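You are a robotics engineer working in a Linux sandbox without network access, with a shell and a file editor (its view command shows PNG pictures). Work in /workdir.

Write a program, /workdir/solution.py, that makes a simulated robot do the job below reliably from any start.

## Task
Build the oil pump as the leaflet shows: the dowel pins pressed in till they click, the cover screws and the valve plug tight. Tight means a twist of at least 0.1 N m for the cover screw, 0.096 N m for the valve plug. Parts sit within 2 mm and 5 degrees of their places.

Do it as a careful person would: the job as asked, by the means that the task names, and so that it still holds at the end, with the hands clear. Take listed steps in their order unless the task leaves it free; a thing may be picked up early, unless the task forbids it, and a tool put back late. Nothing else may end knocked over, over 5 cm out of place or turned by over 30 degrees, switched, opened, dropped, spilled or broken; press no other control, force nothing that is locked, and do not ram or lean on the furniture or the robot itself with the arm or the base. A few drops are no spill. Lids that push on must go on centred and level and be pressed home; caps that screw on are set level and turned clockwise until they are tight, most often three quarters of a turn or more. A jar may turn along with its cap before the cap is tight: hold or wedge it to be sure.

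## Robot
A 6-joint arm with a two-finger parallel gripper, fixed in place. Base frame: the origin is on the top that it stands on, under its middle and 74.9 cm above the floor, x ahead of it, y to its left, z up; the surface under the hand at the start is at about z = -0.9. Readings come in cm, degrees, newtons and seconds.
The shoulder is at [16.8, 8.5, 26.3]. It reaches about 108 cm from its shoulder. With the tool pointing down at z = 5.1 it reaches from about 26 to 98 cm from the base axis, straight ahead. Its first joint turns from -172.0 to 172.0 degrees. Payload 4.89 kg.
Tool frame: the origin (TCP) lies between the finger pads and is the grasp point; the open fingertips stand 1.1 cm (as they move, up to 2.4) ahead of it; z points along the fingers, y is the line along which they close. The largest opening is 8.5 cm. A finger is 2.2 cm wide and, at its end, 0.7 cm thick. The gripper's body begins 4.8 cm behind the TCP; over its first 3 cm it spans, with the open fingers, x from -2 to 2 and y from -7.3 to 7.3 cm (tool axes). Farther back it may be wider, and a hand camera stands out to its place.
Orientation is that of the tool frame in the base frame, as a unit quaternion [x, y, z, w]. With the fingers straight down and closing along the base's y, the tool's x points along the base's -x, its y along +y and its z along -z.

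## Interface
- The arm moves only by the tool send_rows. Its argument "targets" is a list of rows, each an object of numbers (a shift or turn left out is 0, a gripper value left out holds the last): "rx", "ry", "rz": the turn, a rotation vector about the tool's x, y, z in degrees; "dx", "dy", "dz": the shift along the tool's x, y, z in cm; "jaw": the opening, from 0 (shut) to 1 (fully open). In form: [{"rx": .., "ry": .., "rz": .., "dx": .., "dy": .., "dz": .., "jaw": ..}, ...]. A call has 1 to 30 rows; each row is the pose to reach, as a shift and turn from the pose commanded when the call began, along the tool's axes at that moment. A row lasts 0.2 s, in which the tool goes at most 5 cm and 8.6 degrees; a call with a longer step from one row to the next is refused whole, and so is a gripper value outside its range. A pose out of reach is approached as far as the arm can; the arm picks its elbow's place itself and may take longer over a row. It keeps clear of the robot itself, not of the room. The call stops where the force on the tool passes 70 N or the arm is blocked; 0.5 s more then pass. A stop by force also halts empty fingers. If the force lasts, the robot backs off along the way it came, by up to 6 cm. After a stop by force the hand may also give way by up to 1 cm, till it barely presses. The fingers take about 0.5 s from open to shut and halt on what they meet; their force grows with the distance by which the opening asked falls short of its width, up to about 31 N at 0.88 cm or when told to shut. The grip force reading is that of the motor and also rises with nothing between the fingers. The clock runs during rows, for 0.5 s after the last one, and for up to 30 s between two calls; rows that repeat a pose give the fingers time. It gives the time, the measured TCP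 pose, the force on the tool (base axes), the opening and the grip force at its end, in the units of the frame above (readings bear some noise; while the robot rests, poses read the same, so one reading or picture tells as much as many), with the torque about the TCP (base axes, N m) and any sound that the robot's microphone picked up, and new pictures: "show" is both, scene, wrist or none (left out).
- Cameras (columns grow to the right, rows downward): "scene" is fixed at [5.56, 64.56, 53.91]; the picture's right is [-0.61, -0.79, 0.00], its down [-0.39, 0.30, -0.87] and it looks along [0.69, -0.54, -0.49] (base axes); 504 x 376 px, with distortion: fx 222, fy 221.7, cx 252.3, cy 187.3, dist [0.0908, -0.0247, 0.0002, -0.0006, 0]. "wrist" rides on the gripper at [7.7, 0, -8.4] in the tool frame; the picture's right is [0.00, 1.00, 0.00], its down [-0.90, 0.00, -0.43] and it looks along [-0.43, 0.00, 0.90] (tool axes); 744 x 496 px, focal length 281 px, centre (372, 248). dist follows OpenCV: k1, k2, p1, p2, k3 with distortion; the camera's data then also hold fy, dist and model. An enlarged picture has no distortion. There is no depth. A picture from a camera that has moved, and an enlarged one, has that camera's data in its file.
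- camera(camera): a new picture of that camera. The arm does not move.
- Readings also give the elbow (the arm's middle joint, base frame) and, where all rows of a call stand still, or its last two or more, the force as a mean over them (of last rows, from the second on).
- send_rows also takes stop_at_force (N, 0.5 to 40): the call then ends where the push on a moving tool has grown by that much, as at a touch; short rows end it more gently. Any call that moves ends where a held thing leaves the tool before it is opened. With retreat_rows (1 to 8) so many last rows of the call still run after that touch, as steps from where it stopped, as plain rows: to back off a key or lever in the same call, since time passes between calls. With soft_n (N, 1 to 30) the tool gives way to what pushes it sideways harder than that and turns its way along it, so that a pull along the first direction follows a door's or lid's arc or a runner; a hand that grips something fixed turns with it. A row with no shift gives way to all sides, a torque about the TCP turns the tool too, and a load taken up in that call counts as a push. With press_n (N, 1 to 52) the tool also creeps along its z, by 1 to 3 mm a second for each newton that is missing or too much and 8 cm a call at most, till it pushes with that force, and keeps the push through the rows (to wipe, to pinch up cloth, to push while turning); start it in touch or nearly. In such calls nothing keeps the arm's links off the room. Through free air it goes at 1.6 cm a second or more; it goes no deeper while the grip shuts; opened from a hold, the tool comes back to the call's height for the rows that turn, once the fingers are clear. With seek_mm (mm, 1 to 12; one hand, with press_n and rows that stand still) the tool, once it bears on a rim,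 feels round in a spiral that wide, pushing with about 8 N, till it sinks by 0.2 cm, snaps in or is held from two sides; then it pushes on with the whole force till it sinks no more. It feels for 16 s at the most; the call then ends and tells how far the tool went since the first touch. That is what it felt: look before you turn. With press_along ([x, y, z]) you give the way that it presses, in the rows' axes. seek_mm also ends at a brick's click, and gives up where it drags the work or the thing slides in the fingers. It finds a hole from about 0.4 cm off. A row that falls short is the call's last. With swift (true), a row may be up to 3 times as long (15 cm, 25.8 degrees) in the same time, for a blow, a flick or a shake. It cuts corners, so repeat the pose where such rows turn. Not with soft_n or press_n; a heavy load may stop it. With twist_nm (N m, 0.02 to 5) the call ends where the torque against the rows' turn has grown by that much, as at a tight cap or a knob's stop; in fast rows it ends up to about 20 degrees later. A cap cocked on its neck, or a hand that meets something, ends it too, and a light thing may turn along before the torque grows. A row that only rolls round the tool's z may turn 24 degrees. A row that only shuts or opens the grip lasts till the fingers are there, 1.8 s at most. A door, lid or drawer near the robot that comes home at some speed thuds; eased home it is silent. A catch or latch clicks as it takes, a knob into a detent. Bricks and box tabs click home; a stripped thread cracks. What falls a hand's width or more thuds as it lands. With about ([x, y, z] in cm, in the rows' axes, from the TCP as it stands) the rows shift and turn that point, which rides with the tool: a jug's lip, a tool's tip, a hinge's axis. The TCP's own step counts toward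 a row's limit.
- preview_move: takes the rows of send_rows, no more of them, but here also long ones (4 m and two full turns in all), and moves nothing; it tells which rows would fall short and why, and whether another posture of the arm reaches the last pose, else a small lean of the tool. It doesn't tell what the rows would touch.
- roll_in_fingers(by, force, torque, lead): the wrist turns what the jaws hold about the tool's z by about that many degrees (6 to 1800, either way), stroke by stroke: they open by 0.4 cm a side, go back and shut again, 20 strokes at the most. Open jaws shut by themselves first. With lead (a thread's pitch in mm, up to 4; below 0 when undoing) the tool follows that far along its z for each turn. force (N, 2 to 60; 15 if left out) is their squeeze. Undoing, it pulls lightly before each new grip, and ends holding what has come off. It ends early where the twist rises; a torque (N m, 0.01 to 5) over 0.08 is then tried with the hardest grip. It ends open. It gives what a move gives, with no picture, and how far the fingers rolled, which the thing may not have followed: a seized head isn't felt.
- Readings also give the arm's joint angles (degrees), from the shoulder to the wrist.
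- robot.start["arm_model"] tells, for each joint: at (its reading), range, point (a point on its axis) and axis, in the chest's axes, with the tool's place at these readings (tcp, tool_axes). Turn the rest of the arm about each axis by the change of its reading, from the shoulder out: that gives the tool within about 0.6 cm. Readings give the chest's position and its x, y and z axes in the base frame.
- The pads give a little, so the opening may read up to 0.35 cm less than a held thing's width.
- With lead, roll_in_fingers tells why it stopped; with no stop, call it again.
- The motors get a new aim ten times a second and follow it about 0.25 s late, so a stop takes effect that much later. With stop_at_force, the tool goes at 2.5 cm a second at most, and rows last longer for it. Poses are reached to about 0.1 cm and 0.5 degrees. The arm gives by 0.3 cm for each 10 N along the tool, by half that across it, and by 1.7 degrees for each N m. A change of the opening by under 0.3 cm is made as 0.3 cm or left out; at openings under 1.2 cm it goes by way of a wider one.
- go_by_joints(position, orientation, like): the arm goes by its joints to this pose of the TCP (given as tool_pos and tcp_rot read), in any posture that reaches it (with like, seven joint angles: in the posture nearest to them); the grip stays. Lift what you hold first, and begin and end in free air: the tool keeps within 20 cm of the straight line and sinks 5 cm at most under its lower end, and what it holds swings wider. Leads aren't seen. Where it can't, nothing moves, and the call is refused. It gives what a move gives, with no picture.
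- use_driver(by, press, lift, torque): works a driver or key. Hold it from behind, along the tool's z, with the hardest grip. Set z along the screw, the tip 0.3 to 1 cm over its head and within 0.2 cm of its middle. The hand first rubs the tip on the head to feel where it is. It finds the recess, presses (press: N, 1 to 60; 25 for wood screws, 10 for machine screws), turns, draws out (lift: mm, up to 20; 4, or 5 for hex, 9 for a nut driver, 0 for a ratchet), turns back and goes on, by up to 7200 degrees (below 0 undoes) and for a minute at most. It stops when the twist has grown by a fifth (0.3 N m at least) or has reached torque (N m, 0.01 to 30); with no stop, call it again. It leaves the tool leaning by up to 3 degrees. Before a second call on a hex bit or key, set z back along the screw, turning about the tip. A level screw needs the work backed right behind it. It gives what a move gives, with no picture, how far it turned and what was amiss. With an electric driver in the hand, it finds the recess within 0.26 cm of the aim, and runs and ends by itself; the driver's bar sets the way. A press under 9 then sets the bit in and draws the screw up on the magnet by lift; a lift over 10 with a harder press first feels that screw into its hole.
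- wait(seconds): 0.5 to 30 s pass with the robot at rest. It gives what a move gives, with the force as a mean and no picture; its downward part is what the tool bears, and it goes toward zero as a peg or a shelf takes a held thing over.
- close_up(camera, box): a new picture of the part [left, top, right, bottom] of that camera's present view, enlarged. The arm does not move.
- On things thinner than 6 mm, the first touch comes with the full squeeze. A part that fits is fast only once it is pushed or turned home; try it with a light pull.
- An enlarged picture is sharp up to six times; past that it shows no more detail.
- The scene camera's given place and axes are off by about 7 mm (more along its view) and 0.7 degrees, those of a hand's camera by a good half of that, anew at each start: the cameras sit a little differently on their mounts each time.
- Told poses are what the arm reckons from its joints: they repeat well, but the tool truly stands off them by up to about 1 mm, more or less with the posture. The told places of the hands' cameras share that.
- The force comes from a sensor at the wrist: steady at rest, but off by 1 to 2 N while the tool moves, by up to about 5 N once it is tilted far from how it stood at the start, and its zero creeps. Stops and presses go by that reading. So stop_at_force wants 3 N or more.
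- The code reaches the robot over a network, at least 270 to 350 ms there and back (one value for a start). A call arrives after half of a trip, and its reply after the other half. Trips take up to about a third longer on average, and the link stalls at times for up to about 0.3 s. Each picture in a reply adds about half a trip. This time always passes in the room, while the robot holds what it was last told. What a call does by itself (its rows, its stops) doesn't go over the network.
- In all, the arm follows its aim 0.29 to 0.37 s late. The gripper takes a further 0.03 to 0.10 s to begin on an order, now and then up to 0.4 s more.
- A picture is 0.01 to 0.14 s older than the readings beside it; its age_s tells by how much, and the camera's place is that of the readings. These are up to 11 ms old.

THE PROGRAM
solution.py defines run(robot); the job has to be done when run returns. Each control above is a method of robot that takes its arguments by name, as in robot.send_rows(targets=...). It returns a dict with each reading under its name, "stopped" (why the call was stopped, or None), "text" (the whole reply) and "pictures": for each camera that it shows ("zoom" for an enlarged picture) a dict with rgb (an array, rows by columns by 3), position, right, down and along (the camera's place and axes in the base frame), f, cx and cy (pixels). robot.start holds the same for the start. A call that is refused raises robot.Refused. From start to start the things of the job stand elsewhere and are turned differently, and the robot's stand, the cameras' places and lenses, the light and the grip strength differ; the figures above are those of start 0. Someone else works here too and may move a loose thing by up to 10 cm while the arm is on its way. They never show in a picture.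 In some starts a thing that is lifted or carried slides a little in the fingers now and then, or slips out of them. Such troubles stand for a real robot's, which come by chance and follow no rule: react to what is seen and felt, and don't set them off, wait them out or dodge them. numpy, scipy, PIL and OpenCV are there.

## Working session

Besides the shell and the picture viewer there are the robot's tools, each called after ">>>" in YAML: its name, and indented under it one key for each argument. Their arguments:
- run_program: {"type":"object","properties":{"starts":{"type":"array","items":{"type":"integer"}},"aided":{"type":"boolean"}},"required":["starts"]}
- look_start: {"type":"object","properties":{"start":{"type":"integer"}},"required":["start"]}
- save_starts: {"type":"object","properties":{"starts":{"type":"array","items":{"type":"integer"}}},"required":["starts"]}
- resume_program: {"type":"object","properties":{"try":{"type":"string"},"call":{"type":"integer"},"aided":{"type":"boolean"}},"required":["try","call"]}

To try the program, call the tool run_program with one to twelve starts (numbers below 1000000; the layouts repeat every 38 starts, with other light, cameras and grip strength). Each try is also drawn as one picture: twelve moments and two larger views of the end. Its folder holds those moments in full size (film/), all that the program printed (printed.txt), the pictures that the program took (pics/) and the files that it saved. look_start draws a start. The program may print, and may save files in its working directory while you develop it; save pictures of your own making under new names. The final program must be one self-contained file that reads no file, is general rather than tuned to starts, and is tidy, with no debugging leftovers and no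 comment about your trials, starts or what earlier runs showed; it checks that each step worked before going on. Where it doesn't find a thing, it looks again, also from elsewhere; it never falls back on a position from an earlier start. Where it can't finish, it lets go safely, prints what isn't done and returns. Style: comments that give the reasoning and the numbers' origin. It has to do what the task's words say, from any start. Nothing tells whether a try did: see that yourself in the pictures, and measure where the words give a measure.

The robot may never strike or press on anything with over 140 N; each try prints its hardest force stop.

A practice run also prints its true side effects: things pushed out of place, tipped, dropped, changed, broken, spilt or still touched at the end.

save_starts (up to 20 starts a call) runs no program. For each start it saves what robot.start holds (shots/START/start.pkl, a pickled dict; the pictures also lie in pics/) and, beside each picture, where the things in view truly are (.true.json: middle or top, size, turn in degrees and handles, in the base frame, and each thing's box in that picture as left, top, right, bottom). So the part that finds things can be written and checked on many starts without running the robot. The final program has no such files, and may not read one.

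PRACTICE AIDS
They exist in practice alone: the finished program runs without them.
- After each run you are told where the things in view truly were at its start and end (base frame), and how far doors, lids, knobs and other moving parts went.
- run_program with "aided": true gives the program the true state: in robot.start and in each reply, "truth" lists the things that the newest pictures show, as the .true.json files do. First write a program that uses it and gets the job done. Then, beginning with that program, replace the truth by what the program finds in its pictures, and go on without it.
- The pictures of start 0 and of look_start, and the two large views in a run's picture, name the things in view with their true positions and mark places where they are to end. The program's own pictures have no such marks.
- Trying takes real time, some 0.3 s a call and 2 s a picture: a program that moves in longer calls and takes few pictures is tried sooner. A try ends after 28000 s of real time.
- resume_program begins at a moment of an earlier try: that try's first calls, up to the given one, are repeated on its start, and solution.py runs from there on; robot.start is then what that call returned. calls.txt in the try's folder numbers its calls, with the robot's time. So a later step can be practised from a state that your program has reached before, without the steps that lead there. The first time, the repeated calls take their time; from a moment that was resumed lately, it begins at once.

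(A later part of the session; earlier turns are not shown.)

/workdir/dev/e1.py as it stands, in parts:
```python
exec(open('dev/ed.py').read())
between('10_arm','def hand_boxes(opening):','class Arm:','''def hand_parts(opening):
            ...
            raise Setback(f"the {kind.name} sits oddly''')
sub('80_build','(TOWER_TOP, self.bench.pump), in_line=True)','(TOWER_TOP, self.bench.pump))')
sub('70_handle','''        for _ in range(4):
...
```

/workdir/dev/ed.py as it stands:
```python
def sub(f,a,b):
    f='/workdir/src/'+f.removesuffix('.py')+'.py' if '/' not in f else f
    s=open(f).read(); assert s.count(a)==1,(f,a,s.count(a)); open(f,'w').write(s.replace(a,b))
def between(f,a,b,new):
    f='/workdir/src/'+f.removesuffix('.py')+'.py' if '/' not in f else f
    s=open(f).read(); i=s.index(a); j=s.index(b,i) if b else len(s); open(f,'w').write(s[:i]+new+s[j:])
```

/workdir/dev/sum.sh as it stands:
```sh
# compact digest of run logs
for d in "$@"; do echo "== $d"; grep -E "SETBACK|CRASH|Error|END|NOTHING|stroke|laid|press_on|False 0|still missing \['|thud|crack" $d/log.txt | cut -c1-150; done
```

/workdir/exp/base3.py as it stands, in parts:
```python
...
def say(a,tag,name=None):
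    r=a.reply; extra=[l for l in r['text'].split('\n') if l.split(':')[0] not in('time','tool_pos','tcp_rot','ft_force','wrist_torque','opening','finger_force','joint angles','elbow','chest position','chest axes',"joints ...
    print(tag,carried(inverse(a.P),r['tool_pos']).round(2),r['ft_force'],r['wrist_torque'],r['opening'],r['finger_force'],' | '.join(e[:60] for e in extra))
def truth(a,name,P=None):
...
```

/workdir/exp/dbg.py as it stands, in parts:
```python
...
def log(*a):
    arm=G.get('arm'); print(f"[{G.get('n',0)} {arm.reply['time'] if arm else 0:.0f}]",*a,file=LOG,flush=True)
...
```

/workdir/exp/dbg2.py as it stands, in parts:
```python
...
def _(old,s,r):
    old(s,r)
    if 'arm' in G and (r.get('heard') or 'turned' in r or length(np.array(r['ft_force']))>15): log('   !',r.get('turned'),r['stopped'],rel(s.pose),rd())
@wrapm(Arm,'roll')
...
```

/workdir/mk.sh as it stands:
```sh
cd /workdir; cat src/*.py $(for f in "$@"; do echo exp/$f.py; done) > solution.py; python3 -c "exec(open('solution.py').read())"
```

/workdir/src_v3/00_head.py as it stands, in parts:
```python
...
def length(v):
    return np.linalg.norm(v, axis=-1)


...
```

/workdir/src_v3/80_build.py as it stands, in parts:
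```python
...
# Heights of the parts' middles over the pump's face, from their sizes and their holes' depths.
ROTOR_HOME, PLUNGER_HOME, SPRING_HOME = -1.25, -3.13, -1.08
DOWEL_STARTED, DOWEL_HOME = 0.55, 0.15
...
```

View /workdir/pics/m.png

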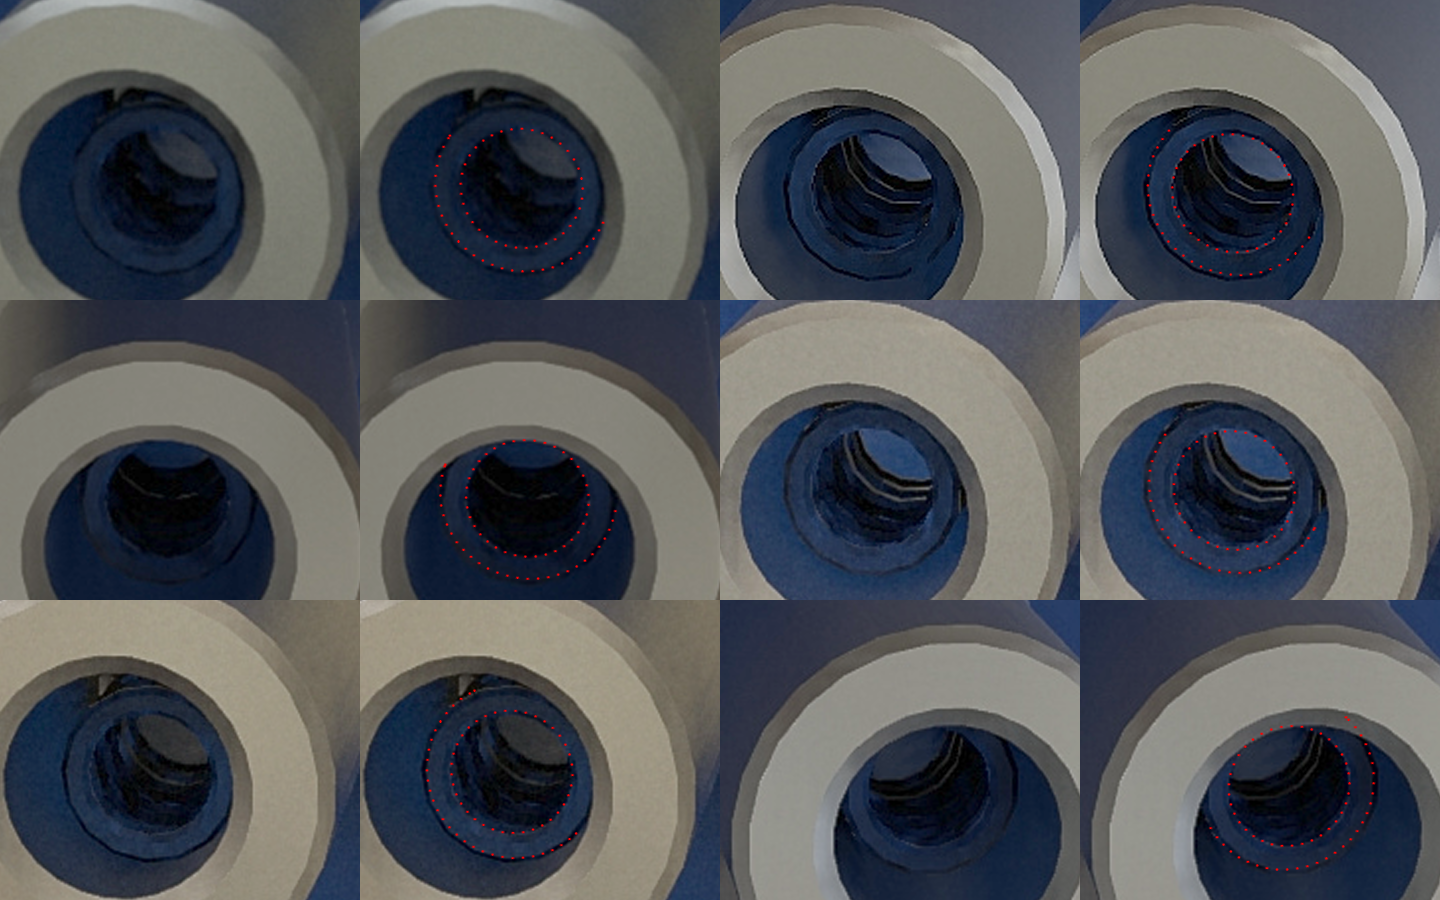

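```bash
cd /workdir; python - <<'E'
exec(open('dev/ed.py').read())
sub('80_build','-1.25, -3.13, -1.08','-1.25, -3.2, -1.2')
sub('exp/dbg2.py',"or length(np.array(r['ft_force']))>15): log('   !',r.get('turned'),r['stopped'],","or length(np.array(r['ft_force']))>15 or (r.get('stopped') and 'grew' not in r['stopped'])): log('   !',r.get('turned'),str(r['stopped'])[:90],r.get('amiss') or '',")
E
bash mk.sh dbg dbg2; grep -h "stopped" runs/0[01]*/log.txt runs/0[012]*/printed.txt 2>/dev/null | grep -o "stopped in row.*" | sed 's/row [0-9]*//' | cut -c1-110 | sort | uniq -c | sort -rn | head -8; grep -h -B3 -A3 "^turned" runs/*/printed.txt runs/*/log.txt | head -20
```

```text
     20 stopped in : the force on the tool changed by as much as was asked; the commanded pose now lies on the row's l
      4 stopped in : the force on the tool changed by as much 
      1 stopped in : the torque grew by the amount asked; the commanded pose is now the measured one None
      1 stopped in : the force on the tool changed by as much a
      1 stopped in : th None
```

```bash
cd /workdir; python - <<'E'
exec(open('dev/ed.py').read())
sub('exp/dbg2.py',"'grew' not in r['stopped']","'asked' not in r['stopped']")
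sub('exp/dbg2.py',"r.get('amiss') or '',","[l for l in r['text'].split('\\n') if 'turned' in r and not l.startswith(('time','tool_','tcp_','ft_','wrist_','opening','finger_','joint','elbow','chest'))],")
E
bash mk.sh dbg dbg2; python -c "import ast;ast.parse(open('solution.py').read())"; rm -rf runs/041_*/pics
```

```text
(no output)
```

>>> run_program:
  starts: [493,445,426,390,391,392,395,396,397,398,399,401]

```text
start 493: the program ran to its end; ended at 1909 s after 974 calls; force stops 0; side effects: none; picture: runs/042_start493/film.png
truly, at the start (base frame, cm): outer rotor middle [44.7, -77.7, 3.8], turned 106.0 degrees; inner rotor middle [55.0, -54.9, 0.9], turned -52.0 degrees; pump cover middle [26.8, -60.6, 1.2], turned 100.0 degrees; dowel pin middle [43.6, -46.4, 0.9], turned 26.0 degrees; cover screw middle [55.7, -22.8, 0.1], turned 12.0 degrees; cover screw middle [38.6, -48.6, 0.6], turned 130.0 degrees; cover screw middle [67.1, -25.5, 0.1], turned 103.0 degrees; leaflet middle [7.4, -63.4, 13.0], turned 80.0 degrees; stubby screwdriver middle [30.4, -35.5, 5.4], turned -175.0 degrees; screwdriver stand middle [30.7, -35.5, 1.8], turned 90.0 degrees
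truly, at the end (base frame, cm): pump cover middle [44.9, -53.3, 7.2], turned 91.0 degrees; dowel pin middle [44.0, -50.1, 5.8], turned -166.0 degrees; dowel pin middle [44.1, -56.6, 5.9], turned -115.0 degrees; cover screw middle [47.8, -56.4, 5.7], turned -163.0 degrees; cover screw middle [41.7, -53.3, 5.7], turned -138.0 degrees; cover screw middle [47.7, -50.2, 5.7], turned -3.0 degrees; valve plug middle [45.4, -45.2, 6.8], turned -29.0 degrees; stubby screwdriver middle [30.3, -35.4, 5.4], turned -175.0 degrees; screw block middle [46.2, -28.0, 0.6], turned 91.0 degrees; screwdriver stand middle [30.7, -35.4, 1.8], turned 90.0 degrees; rotor block middle [44.9, -73.9, 1.2], turned 86.0 degrees
the relief plunger: the relief plunger is no longer seen in its place
The pump is built.

start 445: the program ran to its end; ended at 2009 s after 959 calls; force stops 0; side effects: none; picture: runs/042_start445/film.png
truly, at the start (base frame, cm): outer rotor middle [38.4, -76.9, 3.9], turned 88.0 degrees; inner rotor middle [22.8, -77.3, 2.7], turned -84.0 degrees; pump cover middle [23.2, -63.5, 1.3], turned -123.0 degrees; relief spring middle [49.5, -25.9, 0.9], turned -120.0 degrees; dowel pin middle [46.3, -43.9, 0.2], turned -12.0 degrees; cover screw middle [39.3, -40.8, 0.6], turned 46.0 degrees; cover screw middle [49.5, -55.0, 0.2], turned 2.0 degrees; valve plug middle [26.7, -49.2, 0.9], turned -96.0 degrees; screw block middle [41.6, -27.9, 0.7], turned 86.0 degrees; stubby screwdriver middle [28.0, -34.7, 5.4], turned -177.0 degrees; screwdriver stand middle [28.4, -34.7, 1.9], turned 88.0 degrees
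truly, at the end (base frame, cm): pump cover middle [38.3, -53.0, 7.3], turned 86.0 degrees; dowel pin middle [37.6, -49.7, 6.0], turned 11.0 degrees; dowel pin middle [37.2, -56.2, 6.0], turned -130.0 degrees; cover screw middle [35.1, -52.8, 5.8], turned 130.0 degrees; cover screw middle [40.9, -56.3, 5.8], turned -132.0 degrees; cover screw middle [41.3, -50.1, 5.8], turned -56.0 degrees; valve plug middle [39.5, -45.0, 6.9], turned -94.0 degrees; stubby screwdriver middle [28.0, -34.7, 5.4], turned -179.0 degrees; screwdriver stand middle [28.4, -34.7, 1.9], turned 88.0 degrees; rotor block middle [39.8, -73.3, 1.3], turned 68.0 degrees; screw block middle [41.6, -27.9, 0.7], turned 86.0 degrees; leaflet middle [1.3, -47.3, 13.1], turned 101.0 degrees
The pump is built.

start 426: the program ran to its end; ended at 2402 s after 1212 calls; force stops 0; side effects: none; picture: runs/042_start426/film.png
truly, at the start (base frame, cm): outer rotor middle [79.3, -29.5, 4.0], turned 177.0 degrees; inner rotor middle [57.2, 7.4, 2.8], turned 91.0 degrees; pump cover middle [54.2, -27.3, 1.4], turned -34.0 degrees; relief plunger middle [59.6, -7.5, 1.7], turned -24.0 degrees; dowel pin middle [52.2, -18.0, 0.3], turned -50.0 degrees; cover screw middle [52.0, -3.2, 0.3], turned -102.0 degrees; cover screw middle [71.0, -9.2, 0.3], turned -23.0 degrees; cover screw middle [68.0, 9.3, 0.3], turned 83.0 degrees; valve plug middle [59.6, 17.7, 1.0], turned -65.0 degrees; stubby screwdriver middle [42.7, -14.5, 5.5], turned -126.0 degrees; leaflet middle [28.2, -36.3, 13.2], turned 127.0 degrees; screwdriver stand middle [42.9, -14.2, 2.0], turned 139.0 degrees; screw block middle [42.9, 5.1, 0.8], turned 136.0 degrees; rotor block middle [75.8, -28.0, 1.4],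 turned 157.0 degrees
truly, at the end (base frame, cm): pump cover middle [59.9, -13.7, 7.4], turned 136.0 degrees; dowel pin middle [61.7, -16.6, 6.0], turned -167.0 degrees; dowel pin middle [57.0, -12.1, 6.1], turned 136.0 degrees; cover screw middle [64.2, -13.8, 5.9], turned -111.0 degrees; cover screw middle [57.8, -15.9, 5.9], turned -85.0 degrees; cover screw middle [59.7, -9.5, 5.9], turned -18.0 degrees; valve plug middle [54.6, -7.6, 7.0], turned 16.0 degrees; stubby screwdriver middle [42.6, -14.4, 5.5], turned -124.0 degrees; screwdriver stand middle [42.8, -14.2, 2.0], turned 139.0 degrees; screw block middle [42.9, 5.1, 0.8], turned 136.0 degrees; rotor block middle [75.8, -28.0, 1.4], turned 157.0 degrees
setting cover screw 2: the jaws did not close on the cover screw
the valve plug: the valve plug is no longer seen in its place
The pump is built.

start 390: the program ran to its end; ended at 1754 s after 878 calls; force stops 0; side effects: none; picture: runs/042_start390/film.png
truly, at the start (base frame, cm): outer rotor middle [86.6, -9.5, 4.0], turned 156.0 degrees; inner rotor middle [80.0, -21.6, 2.8], turned -130.0 degrees; pump cover middle [59.7, -14.6, 1.4], turned 129.0 degrees; relief plunger middle [58.0, 0.6, 1.7], turned -69.0 degrees; relief spring middle [53.9, -8.0, 1.0], turned -38.0 degrees; dowel pin middle [67.4, 7.8, 0.3], turned -29.0 degrees; dowel pin middle [59.9, 21.4, 0.3], turned 82.0 degrees; cover screw middle [69.2, 14.7, 0.3], turned -47.0 degrees; cover screw middle [53.2, 36.7, 0.3], turned 80.0 degrees; cover screw middle [28.1, 21.2, 0.3], turned -146.0 degrees; valve plug middle [56.7, 25.7, 1.0], turned 55.0 degrees; leaflet middle [48.0, -34.7, 13.2], turned 138.0 degrees; stubby screwdriver middle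 [39.2, 4.7, 5.6], turned -138.0 degrees; screwdriver stand middle [39.5, 4.9, 2.0], turned 127.0 degrees; rotor block middle [83.9, -6.9, 1.4], turned 136.0 degrees; screw block middle [45.6, 16.6, 0.8], turned 140.0 degrees
truly, at the end (base frame, cm): pump cover middle [64.1, -0.8, 7.4], turned 140.0 degrees; dowel pin middle [66.0, -3.5, 6.1], turned -63.0 degrees; dowel pin middle [60.9, 0.6, 6.0], turned 141.0 degrees; cover screw middle [68.2, -0.6, 5.9], turned 21.0 degrees; cover screw middle [63.4, 3.4, 5.9], turned 113.0 degrees; cover screw middle [62.0, -3.2, 5.9], turned -175.0 degrees; valve plug middle [58.2, 4.9, 7.0], turned -160.0 degrees; stubby screwdriver middle [39.1, 4.7, 5.6], turned -137.0 degrees; rotor block middle [83.9, -6.9, 1.4], turned 136.0 degrees; screw block middle [45.6, 16.6, 0.8], turned 140.0 degrees; screwdriver stand middle [39.4, 5.0, 2.0], turned 127.0 degrees
The pump is built.

start 391: the program ran to its end; ended at 1873 s after 908 calls; force stops 0; side effects: none; picture: runs/042_start391/film.png
truly, at the start (base frame, cm): outer rotor middle [93.1, -7.2, 3.6], turned 166.0 degrees; inner rotor middle [59.6, -0.8, 2.4], turned -145.0 degrees; pump cover middle [82.6, -16.8, 1.0], turned 24.0 degrees; relief plunger middle [36.7, 26.0, 0.5], turned 110.0 degrees; relief spring middle [78.1, 14.4, 0.6], turned 98.0 degrees; dowel pin middle [60.5, 26.9, -0.1], turned -55.0 degrees; dowel pin middle [54.2, 3.5, -0.1], turned 28.0 degrees; cover screw middle [55.1, -11.8, -0.1], turned -85.0 degrees; cover screw middle [76.5, 21.0, -0.1], turned 127.0 degrees; valve plug middle [43.9, 8.3, 0.6], turned 147.0 degrees; screw block middle [50.8, 17.5, 0.4], turned 140.0 degrees; stubby screwdriver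 middle [49.5, -4.0, 5.1], turned -134.0 degrees
truly, at the end (base frame, cm): pump cover middle [69.2, 0.1, 7.0], turned 140.0 degrees; dowel pin middle [66.1, 1.4, 5.7], turned 140.0 degrees; dowel pin middle [71.1, -2.7, 5.6], turned -65.0 degrees; cover screw middle [67.1, -2.4, 5.5], turned -97.0 degrees; cover screw middle [73.4, 0.2, 5.5], turned 22.0 degrees; cover screw middle [68.6, 4.2, 5.5], turned 94.0 degrees; valve plug middle [63.4, 5.7, 6.6], turned 140.0 degrees; stubby screwdriver middle [49.4, -3.7, 5.1], turned -128.0 degrees; screwdriver stand middle [49.7, -3.6, 1.6], turned 131.0 degrees; rotor block middle [89.9, -5.1, 1.0], turned 146.0 degrees; screw block middle [50.8, 17.5, 0.4], turned 140.0 degrees; leaflet middle [40.8, -19.2, 12.8], turned 141.0 degrees
The pump is built.

start 392: the program ran to its end; ended at 1961 s after 1045 calls; force stops 0; side effects: none; picture: runs/042_start392/film.png
truly, at the start (base frame, cm): outer rotor middle [42.1, -77.9, 3.2], turned 76.0 degrees; inner rotor middle [49.8, -56.7, 2.0], turned -33.0 degrees; pump cover middle [17.4, -64.6, 0.6], turned 150.0 degrees; relief plunger middle [52.3, -46.3, 0.1], turned -24.0 degrees; relief spring middle [46.9, -15.7, 0.2], turned 109.0 degrees; dowel pin middle [23.4, -52.2, -0.5], turned 101.0 degrees; dowel pin middle [27.2, -56.0, -0.5], turned -9.0 degrees; cover screw middle [57.7, -54.6, -0.5], turned 95.0 degrees; cover screw middle [23.5, -29.1, -0.5], turned 54.0 degrees; leaflet middle [-1.5, -51.2, 12.4], turned 86.0 degrees; stubby screwdriver middle [30.0, -34.2, 4.7], turned 179.0 degrees; screwdriver stand middle [30.3, -34.2, 1.2], turned 84.0 degrees; rotor block middle [44.3, -74.7, 0.6], turned 56.0 degrees
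truly, at the end (base frame, cm): pump cover middle [37.8, -56.9, 6.6], turned 84.0 degrees; dowel pin middle [37.2, -53.6, 5.3], turned 110.0 degrees; dowel pin middle [36.6, -60.1, 5.2], turned -156.0 degrees; cover screw middle [40.9, -54.1, 5.1], turned -115.0 degrees; cover screw middle [34.7, -56.6, 5.1], turned -165.0 degrees; cover screw middle [40.3, -60.3, 5.1], turned -148.0 degrees; valve plug middle [39.2, -48.9, 6.2], turned 25.0 degrees; stubby screwdriver middle [29.9, -34.1, 4.7], turned 179.0 degrees; rotor block middle [44.3, -74.7, 0.6], turned 56.0 degrees; screwdriver stand middle [30.3, -34.1, 1.2], turned 84.0 degrees; screw block middle [41.9, -31.9, 0.0], turned 84.0 degrees
setting cover screw 1: a move ended early: stopped in row 7: the held thing left the tool; the commanded pose is now the measured one
The pump is built.

start 395: the program ran to its end; ended at 1835 s after 915 calls; force stops 0; side effects: none; picture: runs/042_start395/film.png
truly, at the start (base frame, cm): outer rotor middle [44.3, -79.0, 4.0], turned 102.0 degrees; inner rotor middle [30.8, -82.6, 2.8], turned -89.0 degrees; pump cover middle [51.5, -44.4, 1.4], turned 78.0 degrees; relief plunger middle [31.1, -34.6, 1.0], turned -102.0 degrees; relief spring middle [41.8, -47.1, 1.8], turned -2.0 degrees; dowel pin middle [35.5, -14.1, 0.4], turned 111.0 degrees; dowel pin middle [27.5, -24.2, 0.4], turned 147.0 degrees; cover screw middle [22.8, -53.4, 0.4], turned -146.0 degrees; cover screw middle [51.5, -14.6, 0.4], turned 81.0 degrees; cover screw middle [27.4, -60.2, 0.4], turned -111.0 degrees; valve plug middle [23.1, -45.1, 1.0], turned 161.0 degrees; screw block middle [40.8, -27.5, 0.8], turned 87.0 degrees; stubby screwdriver middle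 [20.2, -36.2, 5.6], turned 170.0 degrees; screwdriver stand middle [20.5, -36.2, 2.1], turned 75.0 degrees
truly, at the end (base frame, cm): pump cover middle [37.9, -52.7, 7.4], turned 87.0 degrees; dowel pin middle [36.8, -55.9, 6.1], turned -117.0 degrees; dowel pin middle [37.1, -49.3, 6.1], turned 80.0 degrees; cover screw middle [40.5, -55.9, 6.0], turned -135.0 degrees; cover screw middle [40.8, -49.7, 6.0], turned 14.0 degrees; cover screw middle [34.7, -52.5, 6.0], turned -153.0 degrees; valve plug middle [38.9, -44.6, 7.0], turned 147.0 degrees; stubby screwdriver middle [20.1, -36.0, 5.6], turned 170.0 degrees; screw block middle [40.8, -27.5, 0.8], turned 87.0 degrees; rotor block middle [44.9, -75.2, 1.4], turned 82.0 degrees; screwdriver stand middle [20.5, -36.1, 2.1], turned 75.0 degrees
The pump is built.

start 396: the program ran to its end; ended at 1786 s after 843 calls; force stops 0; side effects: none; picture: runs/042_start396/film.png
truly, at the start (base frame, cm): outer rotor middle [37.8, -9.6, 3.5], turned -21.0 degrees; inner rotor middle [54.5, -18.3, 3.1], turned -91.0 degrees; pump cover middle [42.3, 2.6, 0.9], turned -121.0 degrees; relief plunger middle [78.7, -27.1, 0.4], turned -121.0 degrees; relief spring middle [61.3, -14.7, 0.5], turned -15.0 degrees; dowel pin middle [36.9, -24.3, -0.2], turned 12.0 degrees; dowel pin middle [55.6, -12.2, -0.2], turned -164.0 degrees; cover screw middle [58.4, -44.1, -0.2], turned -55.0 degrees; cover screw middle [80.1, -36.5, -0.2], turned -95.0 degrees; cover screw middle [84.2, -47.5, -0.2], turned -83.0 degrees; valve plug middle [84.9, -27.4, 0.5], turned 28.0 degrees
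truly, at the end (base frame, cm): pump cover middle [52.0, -23.0, 6.9], turned -40.0 degrees; dowel pin middle [55.1, -24.4, 5.6], turned 19.0 degrees; dowel pin middle [50.1, -20.1, 5.5], turned 103.0 degrees; cover screw middle [54.1, -20.5, 5.4], turned 61.0 degrees; cover screw middle [47.8, -23.1, 5.4], turned -149.0 degrees; cover screw middle [52.6, -27.1, 5.4], turned -92.0 degrees; valve plug middle [57.8, -28.6, 6.5], turned 20.0 degrees; stubby screwdriver middle [72.0, -17.8, 5.0], turned 70.0 degrees; rotor block middle [40.7, -12.1, 0.9], turned -41.0 degrees; screwdriver stand middle [71.9, -18.1, 1.5], turned -26.0 degrees; screw block middle [70.3, -40.5, 0.3], turned -40.0 degrees
The pump is built.

start 397: the program ran to its end; ended at 1968 s after 922 calls; force stops 0; side effects: none; picture: runs/042_start397/film.png
truly, at the start (base frame, cm): outer rotor middle [81.2, -27.9, 3.3], turned 134.0 degrees; inner rotor middle [67.4, -19.5, 2.1], turned 144.0 degrees; pump cover middle [67.2, -32.8, 0.7], turned -19.0 degrees; relief plunger middle [52.7, -21.6, 0.2], turned 77.0 degrees; relief spring middle [69.2, -0.5, 0.3], turned -46.0 degrees; dowel pin middle [51.6, -26.7, -0.4], turned -83.0 degrees; dowel pin middle [54.3, -12.7, 0.4], turned 91.0 degrees; cover screw middle [40.9, 23.5, -0.4], turned 142.0 degrees; cover screw middle [60.9, 15.0, -0.4], turned 167.0 degrees; cover screw middle [71.3, -8.8, -0.4], turned -32.0 degrees; rotor block middle [79.7, -24.4, 0.7], turned 114.0 degrees; leaflet middle [32.0, -24.6, 12.5], turned 131.0 degrees; screwdriver stand middle [39.0, -3.9, 1.3], turned 134.0 degrees
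truly, at the end (base frame, cm): pump cover middle [61.9, -12.9, 6.7], turned 127.0 degrees; dowel pin middle [63.2, -16.0, 5.3], turned -76.0 degrees; dowel pin middle [59.2, -10.9, 5.3], turned 173.0 degrees; cover screw middle [62.2, -8.7, 5.2], turned 31.0 degrees; cover screw middle [66.0, -13.6, 5.2], turned -24.0 degrees; cover screw middle [59.4, -14.9, 5.2], turned -108.0 degrees; valve plug middle [57.4, -6.2, 6.3], turned -172.0 degrees; stubby screwdriver middle [38.7, -4.1, 4.8], turned -130.0 degrees; screw block middle [47.4, 7.9, 0.1], turned 128.0 degrees; rotor block middle [79.7, -24.4, 0.7], turned 114.0 degrees; screwdriver stand middle [38.9, -3.9, 1.3], turned 134.0 degrees; leaflet middle [32.0, -24.6, 12.5], turned 131.0 degrees
The pump is built.

start 398: the program ran to its end; ended at 1985 s after 918 calls; force stops 0; side effects: none; picture: runs/042_start398/film.png
truly, at the start (base frame, cm): outer rotor middle [79.9, -11.3, 3.8], turned 164.0 degrees; inner rotor middle [46.9, -8.0, 2.6], turned -142.0 degrees; pump cover middle [75.9, -24.9, 1.2], turned 50.0 degrees; relief plunger middle [50.3, -4.1, 0.8], turned -78.0 degrees; relief spring middle [65.5, 12.4, 0.8], turned 171.0 degrees; dowel pin middle [46.8, 8.3, 0.2], turned 107.0 degrees; cover screw middle [51.8, 30.1, 0.2], turned -21.0 degrees; cover screw middle [58.2, 19.8, 0.2], turned 134.0 degrees; valve plug middle [28.1, 21.4, 0.8], turned -91.0 degrees; screw block middle [45.6, 18.0, 0.6], turned 139.0 degrees; stubby screwdriver middle [43.1, 1.0, 5.4], turned -135.0 degrees; screwdriver stand middle [43.4, 1.2, 1.9], turned 130.0 degrees; rotor block middle [76.8, -9.0, 1.2], turned 144.0 degrees
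truly, at the end (base frame, cm): pump cover middle [63.7, 0.3, 7.2], turned 139.0 degrees; dowel pin middle [65.6, -2.6, 5.9], turned -66.0 degrees; dowel pin middle [60.6, 1.7, 6.0], turned -177.0 degrees; cover screw middle [63.2, 4.4, 5.7], turned 89.0 degrees; cover screw middle [61.6, -2.1, 5.7], turned -76.0 degrees; cover screw middle [67.9, 0.4, 5.7], turned 8.0 degrees; valve plug middle [58.0, 6.0, 6.8], turned -101.0 degrees; stubby screwdriver middle [43.1, 1.0, 5.4], turned -134.0 degrees; rotor block middle [76.8, -9.0, 1.2], turned 144.0 degrees; screwdriver stand middle [43.4, 1.2, 1.9], turned 130.0 degrees; screw block middle [45.6, 18.0, 0.6], turned 139.0 degrees
The pump is built.

start 399: the program ran to its end; ended at 2429 s after 1204 calls; force stops 0; side effects: none; picture: runs/042_start399/film.png
truly, at the start (base frame, cm): outer rotor middle [43.3, -6.2, 3.5], turned -58.0 degrees; inner rotor middle [41.8, -45.6, 2.3], turned -69.0 degrees; pump cover middle [57.0, -23.1, 0.9], turned -177.0 degrees; relief plunger middle [77.5, -54.7, 0.5], turned 135.0 degrees; relief spring middle [71.9, -49.2, 0.5], turned 32.0 degrees; dowel pin middle [45.6, -41.3, -0.2], turned 34.0 degrees; dowel pin middle [52.6, -41.4, 0.7], turned 105.0 degrees; cover screw middle [46.3, -49.3, -0.1], turned -21.0 degrees; cover screw middle [63.4, -33.1, -0.1], turned 53.0 degrees; cover screw middle [34.0, -50.0, -0.1], turned -100.0 degrees; valve plug middle [39.8, -54.3, 0.5], turned -19.0 degrees
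truly, at the end (base frame, cm): pump cover middle [47.3, -30.6, 6.9], turned -50.0 degrees; dowel pin middle [45.8, -27.5, 5.6], turned -61.0 degrees; dowel pin middle [50.0, -32.5, 5.5], turned 9.0 degrees; cover screw middle [47.1, -34.8, 5.4], turned -39.0 degrees; cover screw middle [49.7, -28.5, 5.4], turned -36.0 degrees; cover screw middle [43.1, -30.0, 5.4], turned 174.0 degrees; valve plug middle [52.0, -37.2, 6.5], turned -110.0 degrees; screw block middle [62.2, -51.0, 0.3], turned -50.0 degrees; stubby screwdriver middle [71.4, -37.4, 5.1], turned 60.0 degrees; screwdriver stand middle [71.3, -37.7, 1.6], turned -35.0 degrees; rotor block middle [44.1, -9.9, 0.9], turned -78.0 degrees; leaflet middle [79.9, -19.0, 12.7], turned -45.0 degrees
dowel pin 2: the dowel pin is no longer seen in its place
setting cover screw 2: a move ended early: stopped in row 12: the held thing left the tool; the commanded pose is now the measured one
setting cover screw 3: the jaws did not close on the cover screw
The pump is built.

start 401: the program ran to its end; ended at 1800 s after 866 calls; force stops 0; side effects: none; picture: runs/042_start401/film.png
truly, at the start (base frame, cm): outer rotor middle [77.1, -25.2, 3.3], turned 159.0 degrees; inner rotor middle [46.7, -12.5, 2.1], turned -11.0 degrees; pump cover middle [62.6, -30.2, 0.7], turned -121.0 degrees; relief plunger middle [60.3, 16.8, 0.2], turned -48.0 degrees; relief spring middle [57.4, 21.9, 0.3], turned 53.0 degrees; dowel pin middle [55.4, -17.5, -0.4], turned 164.0 degrees; dowel pin middle [60.7, 7.9, -0.4], turned 124.0 degrees; cover screw middle [78.0, -15.7, -0.4], turned -81.0 degrees; cover screw middle [35.6, 5.8, -0.4], turned 144.0 degrees; cover screw middle [25.3, 13.7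, -0.4], turned 82.0 degrees; valve plug middle [73.0, -3.7, 0.3], turned 138.0 degrees; leaflet middle [36.7, -36.9, 12.5], turned 155.0 degrees; stubby screwdriver middle [39.7, -8.2, 4.8], turned -129.0 degrees; screwdriver stand middle [40.0, -8.0, 1.3], turned 136.0 degrees
truly, at the end (base frame, cm): pump cover middle [60.4, -9.4, 6.7], turned 136.0 degrees; dowel pin middle [62.1, -12.3, 5.3], turned -112.0 degrees; dowel pin middle [57.4, -7.8, 5.4], turned 136.0 degrees; cover screw middle [64.5, -9.5, 5.2], turned 1.0 degrees; cover screw middle [58.2, -11.7, 5.2], turned -167.0 degrees; cover screw middle [60.0, -5.2, 5.2], turned 22.0 degrees; valve plug middle [54.9, -3.4, 6.3], turned 136.0 degrees; stubby screwdriver middle [39.7, -8.2, 4.8], turned -128.0 degrees; screwdriver stand middle [39.9, -7.9, 1.3], turned 136.0 degrees; rotor block middle [74.2, -22.7, 0.7], turned 139.0 degrees; screw block middle [43.2, 9.2, 0.1], turned 136.0 degrees; leaflet middle [36.7, -36.9, 12.5], turned 155.0 degrees
The pump is built.
```

```bash
cd /workdir; bash dev/sum.sh runs/042_* | grep -v "END cpu\|NOTHING" | cut -c1-130; grep -h "twist has" runs/042_*/log.txt | cut -c1-330 | head -8; grep -c snap runs/042_*/log.txt | tr '\n' ' '
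```

```text
== runs/042_start390
== runs/042_start391
[496 716]  laid [ 33.88 -17.57  -5.6 ] t89.0 h-171 y106.5
== runs/042_start392
[491 656]    ! None stopped in row 7: the held thing left the tool; the commanded pose is now the measured one [] [20.91 -8.96  8.
[491 656] SETBACK a move ended early: stopped in row 7: the held thing left the tool; the commanded pose is now the measured one
[501 668]  locate cover screw False 0.03 [ 20.6  -10.1   -5.42] t70.6 h60 y34.8 moved 0.00
[640 868]   still missing ['cover screw']
== runs/042_start395
[323 448]  press_on dowel pin 15
== runs/042_start396
== runs/042_start397
[296 428]  laid [ 34.12 -21.59  -5.58] t89.9 h21 y110.9
== runs/042_start398
[305 466]  laid [-8.18 15.8  -5.6 ] t90.2 h-125 y44.8
== runs/042_start399
[243 315]   still missing ['dowel pin']
[421 570] SETBACK the dowel pin is no longer seen in its place
[432 583]  locate dowel pin False 0.07 [ 7.18 -7.54 -5.62] t90.9 h174 y-7.2 moved 0.00
[608 846]    ! None stopped in row 12: the held thing left the tool; the commanded pose is now the measured on [] [  8.59 -10.53  
[608 846] SETBACK a move ended early: stopped in row 12: the held thing left the tool; the commanded pose is now the measured on
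[618 858]  locate cover screw False 0.06 [ 9.   -8.63 -5.34] t64.4 h-67 y-4.5 moved 0.00
[688 958]  stroke [ 2.73 -6.5  -2.51] t180.0 h-169 y-78.9 [ 0.48 -2.45  0.  ]
[707 990]  stroke [ 2.66 -6.76 -2.52] t180.0 h-163 y-72.8 [ 0.74 -2.39  0.  ]
[726 1023]  stroke [ 2.54 -6.79 -2.49] t180.0 h-163 y-73.3 [ 0.72 -2.39  0.  ]
[745 1058]  stroke [ 2.36 -6.86 -2.48] t180.0 h-164 y-73.6 [ 0.7 -2.4  0. ]
[764 1093]  stroke [ 2.22 -6.93 -2.49] t180.0 h-164 y-74.5 [ 0.67 -2.41  0.  ]
[790 1147] SETBACK the jaws did not close on the cover screw
[817 1198]  laid [  0.96 -20.08  -5.63] t80.0 h95 y93.7
== runs/042_start401
[363 521]  laid [  5.88 -19.36  -5.55] t90.1 h-16 y179.7
== runs/042_start426
[235 319]   still missing ['relief plunger']
[392 570]  laid [ 33.86 -22.07  -5.64] t90.2 h-90 y46.6
[541 812] SETBACK the jaws did not close on the cover screw
[796 1798]   still missing ['relief plunger']
[898 1910]   still missing ['relief plunger']
[913 1930]   still missing ['relief plunger']
[937 1962]   still missing ['relief plunger']
[1082 2153] SETBACK the valve plug is no longer seen in its place
[1093 2169]  locate valve plug False 0.11 [ 22.06 -21.69  -4.94] t0.2 h-152 y-140.5 moved 0.00
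== runs/042_start445
[325 494]  laid [ 33.92 -18.26  -5.57] t90.6 h4 y162.1
[503 777]  laid [ 34.06 -19.05  -5.48] t86.7 h-25 y-23.0
[767 1668]  locate relief plunger False 0.18 [ 4.77  2.49 -4.24] t1.0 h172 y-86.3 moved 0.00
== runs/042_start493
[338 421]  stroke [ 7.25  3.   -1.93] t180.0 h26 y115.8 [-1.09  2.25  0.  ]
[371 482]  laid [ 14.98 -18.41  -5.6 ] t89.9 h91 y32.1
[790 1597] SETBACK the relief plunger is no longer seen in its place
[577 946]    ! 541.0 the twist has grown ['turned: 541.0', 'stopped: the twist has grown'] [ 0.06  3.94 10.06] t179.0 h-154 y-41.0 F[-0.3, 0.9, 1.1] Tz-0.39 o3.2 
[598 1146]    ! 752.0 the twist has grown ['turned: 752.0', 'stopped: the twist has grown'] [-3.04 -2.08 10.02] t177.8 h-122 y64.8 F[0.1, 1.0, 1.0] Tz-0.19 o3.2 
[658 1409]    ! 541.0 the twist has grown ['turned: 541.0', 'stopped: the twist has grown'] [ 3.19 -2.17 10.13] t179.2 h160 y-27.1 F[-0.1, 0.5, 0.5] Tz-0.01 o3.16 
[606 1055]    ! 816.0 the twist has grown ['turned: 816.0', 'stopped: the twist has grown'] [0.02 3.92 9.29] t178.1 h149 y-52.8 F[-0.9, 0.0, 0.8] Tz-0.01 o3.17 
[667 1325]    ! 758.0 the twist has grown ['turned: 758.0', 'stopped: the twist has grown'] [-3.14 -2.24  9.31] t178.1 h142 y-25.1 F[-1.2, -0.2, 0.8] Tz-0.3 o3.17 
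[688 1517]    ! 642.0 the twist has grown ['turned: 642.0', 'stopped: the twist has grown'] [ 3.37 -2.11  9.26] t174.4 h-149 y44.0 F[-1.6, -0.1, 1.2] Tz0.0 o3.17 
[779 1225]    ! 197.0 the twist has grown ['turned: 197.0', 'stopped: the twist has grown'] [0.07 3.74 9.36] t179.5 h149 y112.7 F[-0.6, 0.3, 0.4] Tz0.0 o3.16 
[800 1400]    ! 633.0 the twist has grown ['turned: 633.0', 'stopped: the twist has grown'] [-3.08 -2.05  9.32] t179.4 h-140 y-58.3 F[-1.0, 0.3, -0.2] Tz-0.33 o3.13 
runs/042_start390/log.txt:2 runs/042_start391/log.txt:2 runs/042_start392/log.txt:2 runs/042_start395/log.txt:3 runs/042_start396/log.txt:2 runs/042_start397/log.txt:2 runs/042_start398/log.txt:2 runs/042_start399/log.txt:2 runs/042_start401/log.txt:2 runs/042_start426/log.txt:2 runs/042_start445/log.txt:2 runs/042_start493/log.txt:2 
```

View /workdir/runs/042_start426/film.png

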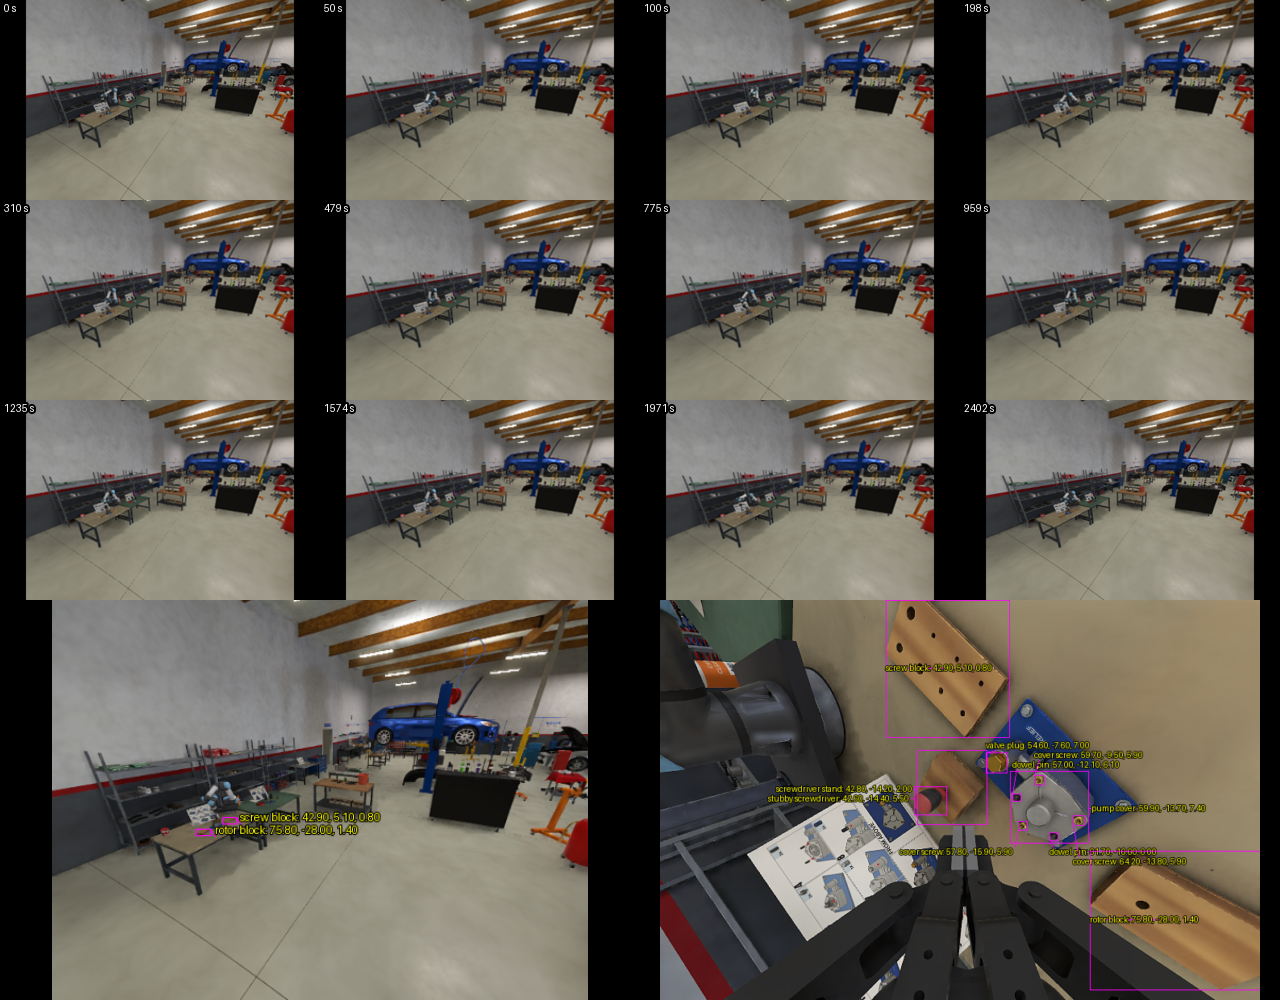

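```bash
cd /workdir; for s in 041_start387 042_start426 042_start399; do echo == $s; grep -B4 -A4 "jaws did not" runs/$s/log.txt | cut -c1-130; done; echo; grep -B3 -A1 snap runs/042_start395/log.txt | cut -c1-130; echo; grep -A22 "STEP the relief plunger" runs/042_start426/log.txt | grep -v preview| cut -c1-150; echo;  grep -A6 "STEP the relief plunger" runs/042_start445/log.txt | cut -c1-150; grep -B5 -A6 "screwdriver False" runs/041_start431/log.txt | cut -c1-150
```

```text
== 041_start387
[457 694] STEP setting cover screw 1
[466 706]  locate cover screw True 0.65 [ 2.48 -8.52 -5.63] t79.8 h173 y177.6 moved 0.03
[468 706]  grasp w1.06 open2.0 lean75 tilt13 cam-0.1 tipmid [ 0.15 -0.03  1.13]
[472 716]    hover [ 0.02 -0.04  0.05] 0.83
[475 722] SETBACK the jaws did not close on the cover screw
[476 724] STEP setting cover screw 1
[486 737]  locate cover screw True 0.70 [ 2.65 -9.22 -5.61] t81.0 h177 y177.7 moved 0.72
[488 737]  grasp w1.06 open2.0 lean75 tilt6 cam-0.1 tipmid [ 0.42 -0.    1.25]
[492 746]    hover [ 0.02 -0.03  0.02] 0.83
== 042_start426
[523 775] STEP setting cover screw 2
[532 786]  locate cover screw True 0.68 [13.03 -1.37 -5.62] t80.4 h64 y63.9 moved 0.06
[533 786]  grasp w2.2 open3.6 lean80 tilt1 cam-0.0 tipmid [ 0.32 -0.2   0.01]
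[538 806]    hover [-0.01 -0.03 -0.01] 0.43
[541 812] SETBACK the jaws did not close on the cover screw
[542 814] STEP setting cover screw 2
[552 826]  locate cover screw True 0.60 [13.07 -1.62 -5.66] t78.5 h14 y13.9 moved 0.25
[554 826]  grasp w1.06 open1.6 lean38 tilt40 cam0.6 tipmid [-0.43  0.    0.05]
[558 837]    hover [-0.   -0.03  0.  ] 0.69
== 042_start399
[768 1106]    hover [-0.03 -0.02 -0.01] 0.61
[782 1128]  locate cover screw True 0.65 [ 2.23 -6.93 -5.62] t80.1 h-165 y-170.1 moved 1.01
[783 1128]  grasp w1.06 open1.6 lean51 tilt40 cam-0.6 tipmid [-0.53 -0.25  0.25]
[787 1142]    hover [-0.06  0.03  0.02] 0.82
[790 1147] SETBACK the jaws did not close on the cover screw
[791 1149] STEP setting cover screw 3
[801 1162]  locate cover screw True 0.60 [ 2.78 -7.21 -5.63] t79.5 h123 y129.8 moved 0.61
[802 1162]  grasp w0.56 open1.5 lean75 tilt5 cam-0.1 tipmid [ 0.01 -0.   -1.16]
[807 1177]    hover [-0.03 -0.01  0.01] 0.49

[306 424]  seated dowel pin 0.77 [3.28 1.44 0.85] t4.4 h19 y-0.1
[310 429]    hover [-0.03  0.03  0.01] 0.74
[323 448]  press_on dowel pin 15
[327 456]    ! None stopped in row 20: the force on the tool changed by as much as was asked; the commanded po [] [2.99 1.4  3.54]
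[327 456]    feel True [-0.03 -0.11  2.03] F[0.1, -0.6, 0.9] Tz0.0 o0.0 snap
[337 466]  seated dowel pin 0.75 [3.31 1.51 0.04] t2.3 h144 y0.0
--
[361 504]    feel True [0.01 0.05 0.14] F[-1.2, -1.1, -1.6] Tz-0.04 o0.8 
[372 516]  seated dowel pin 0.85 [-3.29  1.55  0.81] t2.4 h119 y0.0
[376 520]    hover [ 0.   -0.02  0.03] 0.91
[385 534]    ! None None [] [-3.3   1.54  2.63] t179.7 h-38 y137.9 F[-0.5, 1.5, 9.9] Tz0.01 o0.8 snap
[397 547]  seated dowel pin 0.83 [-3.33  1.48  0.09] t2.6 h140 y0.0

[763 1757] STEP the relief plunger
[778 1777] sort_out (16, 16) ['relief plunger']
[787 1787]  examine [ 7.6 -3.5 -4.6] [(0.0, 'relief plunger'), (0.0, 'relief plunger')] NOTHING
[796 1798]  examine [ 9.6 13.1 -1.2] [(0.0, 'relief plunger'), (0.0, 'relief plunger')] NOTHING
[796 1798]   still missing ['relief plunger']
[844 1835] sort_out (55, 36) ['relief plunger']
[853 1851]  examine [32.5 -3.5 -3.7] [(0.08, 'relief plunger'), (0.21, 'relief plunger')] NOTHING
[862 1863]  examine [ 6.8 -3.5 -4.6] [(0.0, 'relief plunger'), (0.38, 'relief plunger')] NOTHING
[871 1874]  examine [ 21.5 -20.2  -5.4] [(0.0, 'relief plunger'), (0.0, 'relief plunger')] NOTHING
[880 1887]  examine [12.2  7.  -5.4] [(0.0, 'relief plunger'), (0.0, 'relief plunger')] NOTHING
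[889 1898]  examine [10.8 14.5 -1.2] [(0.0, 'relief plunger'), (0.0, 'relief plunger')] NOTHING
[898 1910]  examine [27.5  1.5 -3.7] [(0.2, 'relief plunger'), (0.16, 'relief plunger')] NOTHING
[898 1910]   still missing ['relief plunger']
[913 1930] sort_out (16, 16) ['relief plunger']
[913 1930]   still missing ['relief plunger']
[928 1950] sort_out (16, 16) ['relief plunger']
[937 1962]  examine [ 5.1  0.8 -1.6] [(0.24, 'relief plunger'), (0.25, 'relief plunger')] NOTHING
[937 1962]   still missing ['relief plunger']
[986 2010] sort_out (77.0, 50.4) ['relief plunger']
[995 2025]  examine [ 4.7 -3.6 -4.2] [(0.83, 'relief plunger')] [ 4.58 -3.53 -4.23] t0.3 h-103 y-136.1
[995 2025]   still missing []
[1004 2035]  locate relief plunger True 0.88 [ 4.58 -3.52 -4.22] t0.4 h-133 y-136.1 moved 0.01
[1006 2035]  grasp w1.4 open2.3 lean15 tilt15 cam0.3 tipmid [0.39 0.67 0.19]

[758 1658] STEP the relief plunger
[767 1668]  locate relief plunger False 0.18 [ 4.77  2.49 -4.24] t1.0 h172 y-86.3 moved 0.00
[782 1685] sort_out (16, 16) ['relief plunger']
[791 1698]  examine [ 7.3  4.2 -4.2] [(0.82, 'relief plunger')] [ 7.29  4.19 -4.22] t0.1 h1 y-86.3
[791 1698]   still missing []
[800 1708]  locate relief plunger True 0.88 [ 7.28  4.16 -4.24] t0.2 h147 y-86.3 moved 0.03
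[802 1708]  grasp w1.4 open2.9 lean0 tilt0 cam0.0 tipmid [ 0.04 -0.4  -0.05]
[679 1340]    in hand [-0.05 -0.02  0.03] [-0.  0. -1.] 0.83 3.08
[679 1340]    mark [-0.    0.   -0.03] 0.60
[692 1359]    in hand [-0.01  0.03  0.02] [ 0. -0.  1.] 0.74 3.08
[692 1359]    mark [0.   0.01 0.02] 0.58
[694 1368]    feel False [ 0.02  0.03 -0.15] F[-0.2, -0.3, -1.1] Tz0.0 o3.08 
[706 1382]  locate screwdriver False 0.17 [12.91 18.89 -0.53] t0.1 h23 y-172.8 moved 0.00
[724 1403]  locate screwdriver True 0.76 [12.79 18.99 -0.4 ] t1.6 h93 y-171.7 moved 0.05
[726 1403]  grasp w3.2 open4.7 lean0 tilt2 cam0.0 tipmid [0.  0.  1.4]
[730 1412]    hover [-0.09 -0.03 -0.1 ] 0.72
[737 1425]    in hand [-0.03  0.    0.  ] [ 0.  0. -0.] 0.80 3.15
[737 1425]    mark [ 0.03 -0.04  0.03] 0.59
[739 1460]    ! 16.0 the twist has grown [-3.09 -2.24  9.29] t179.0 h100 y-73.9 F[0.0, 0.7, 0.3] Tz-0.01 o3.15 
```

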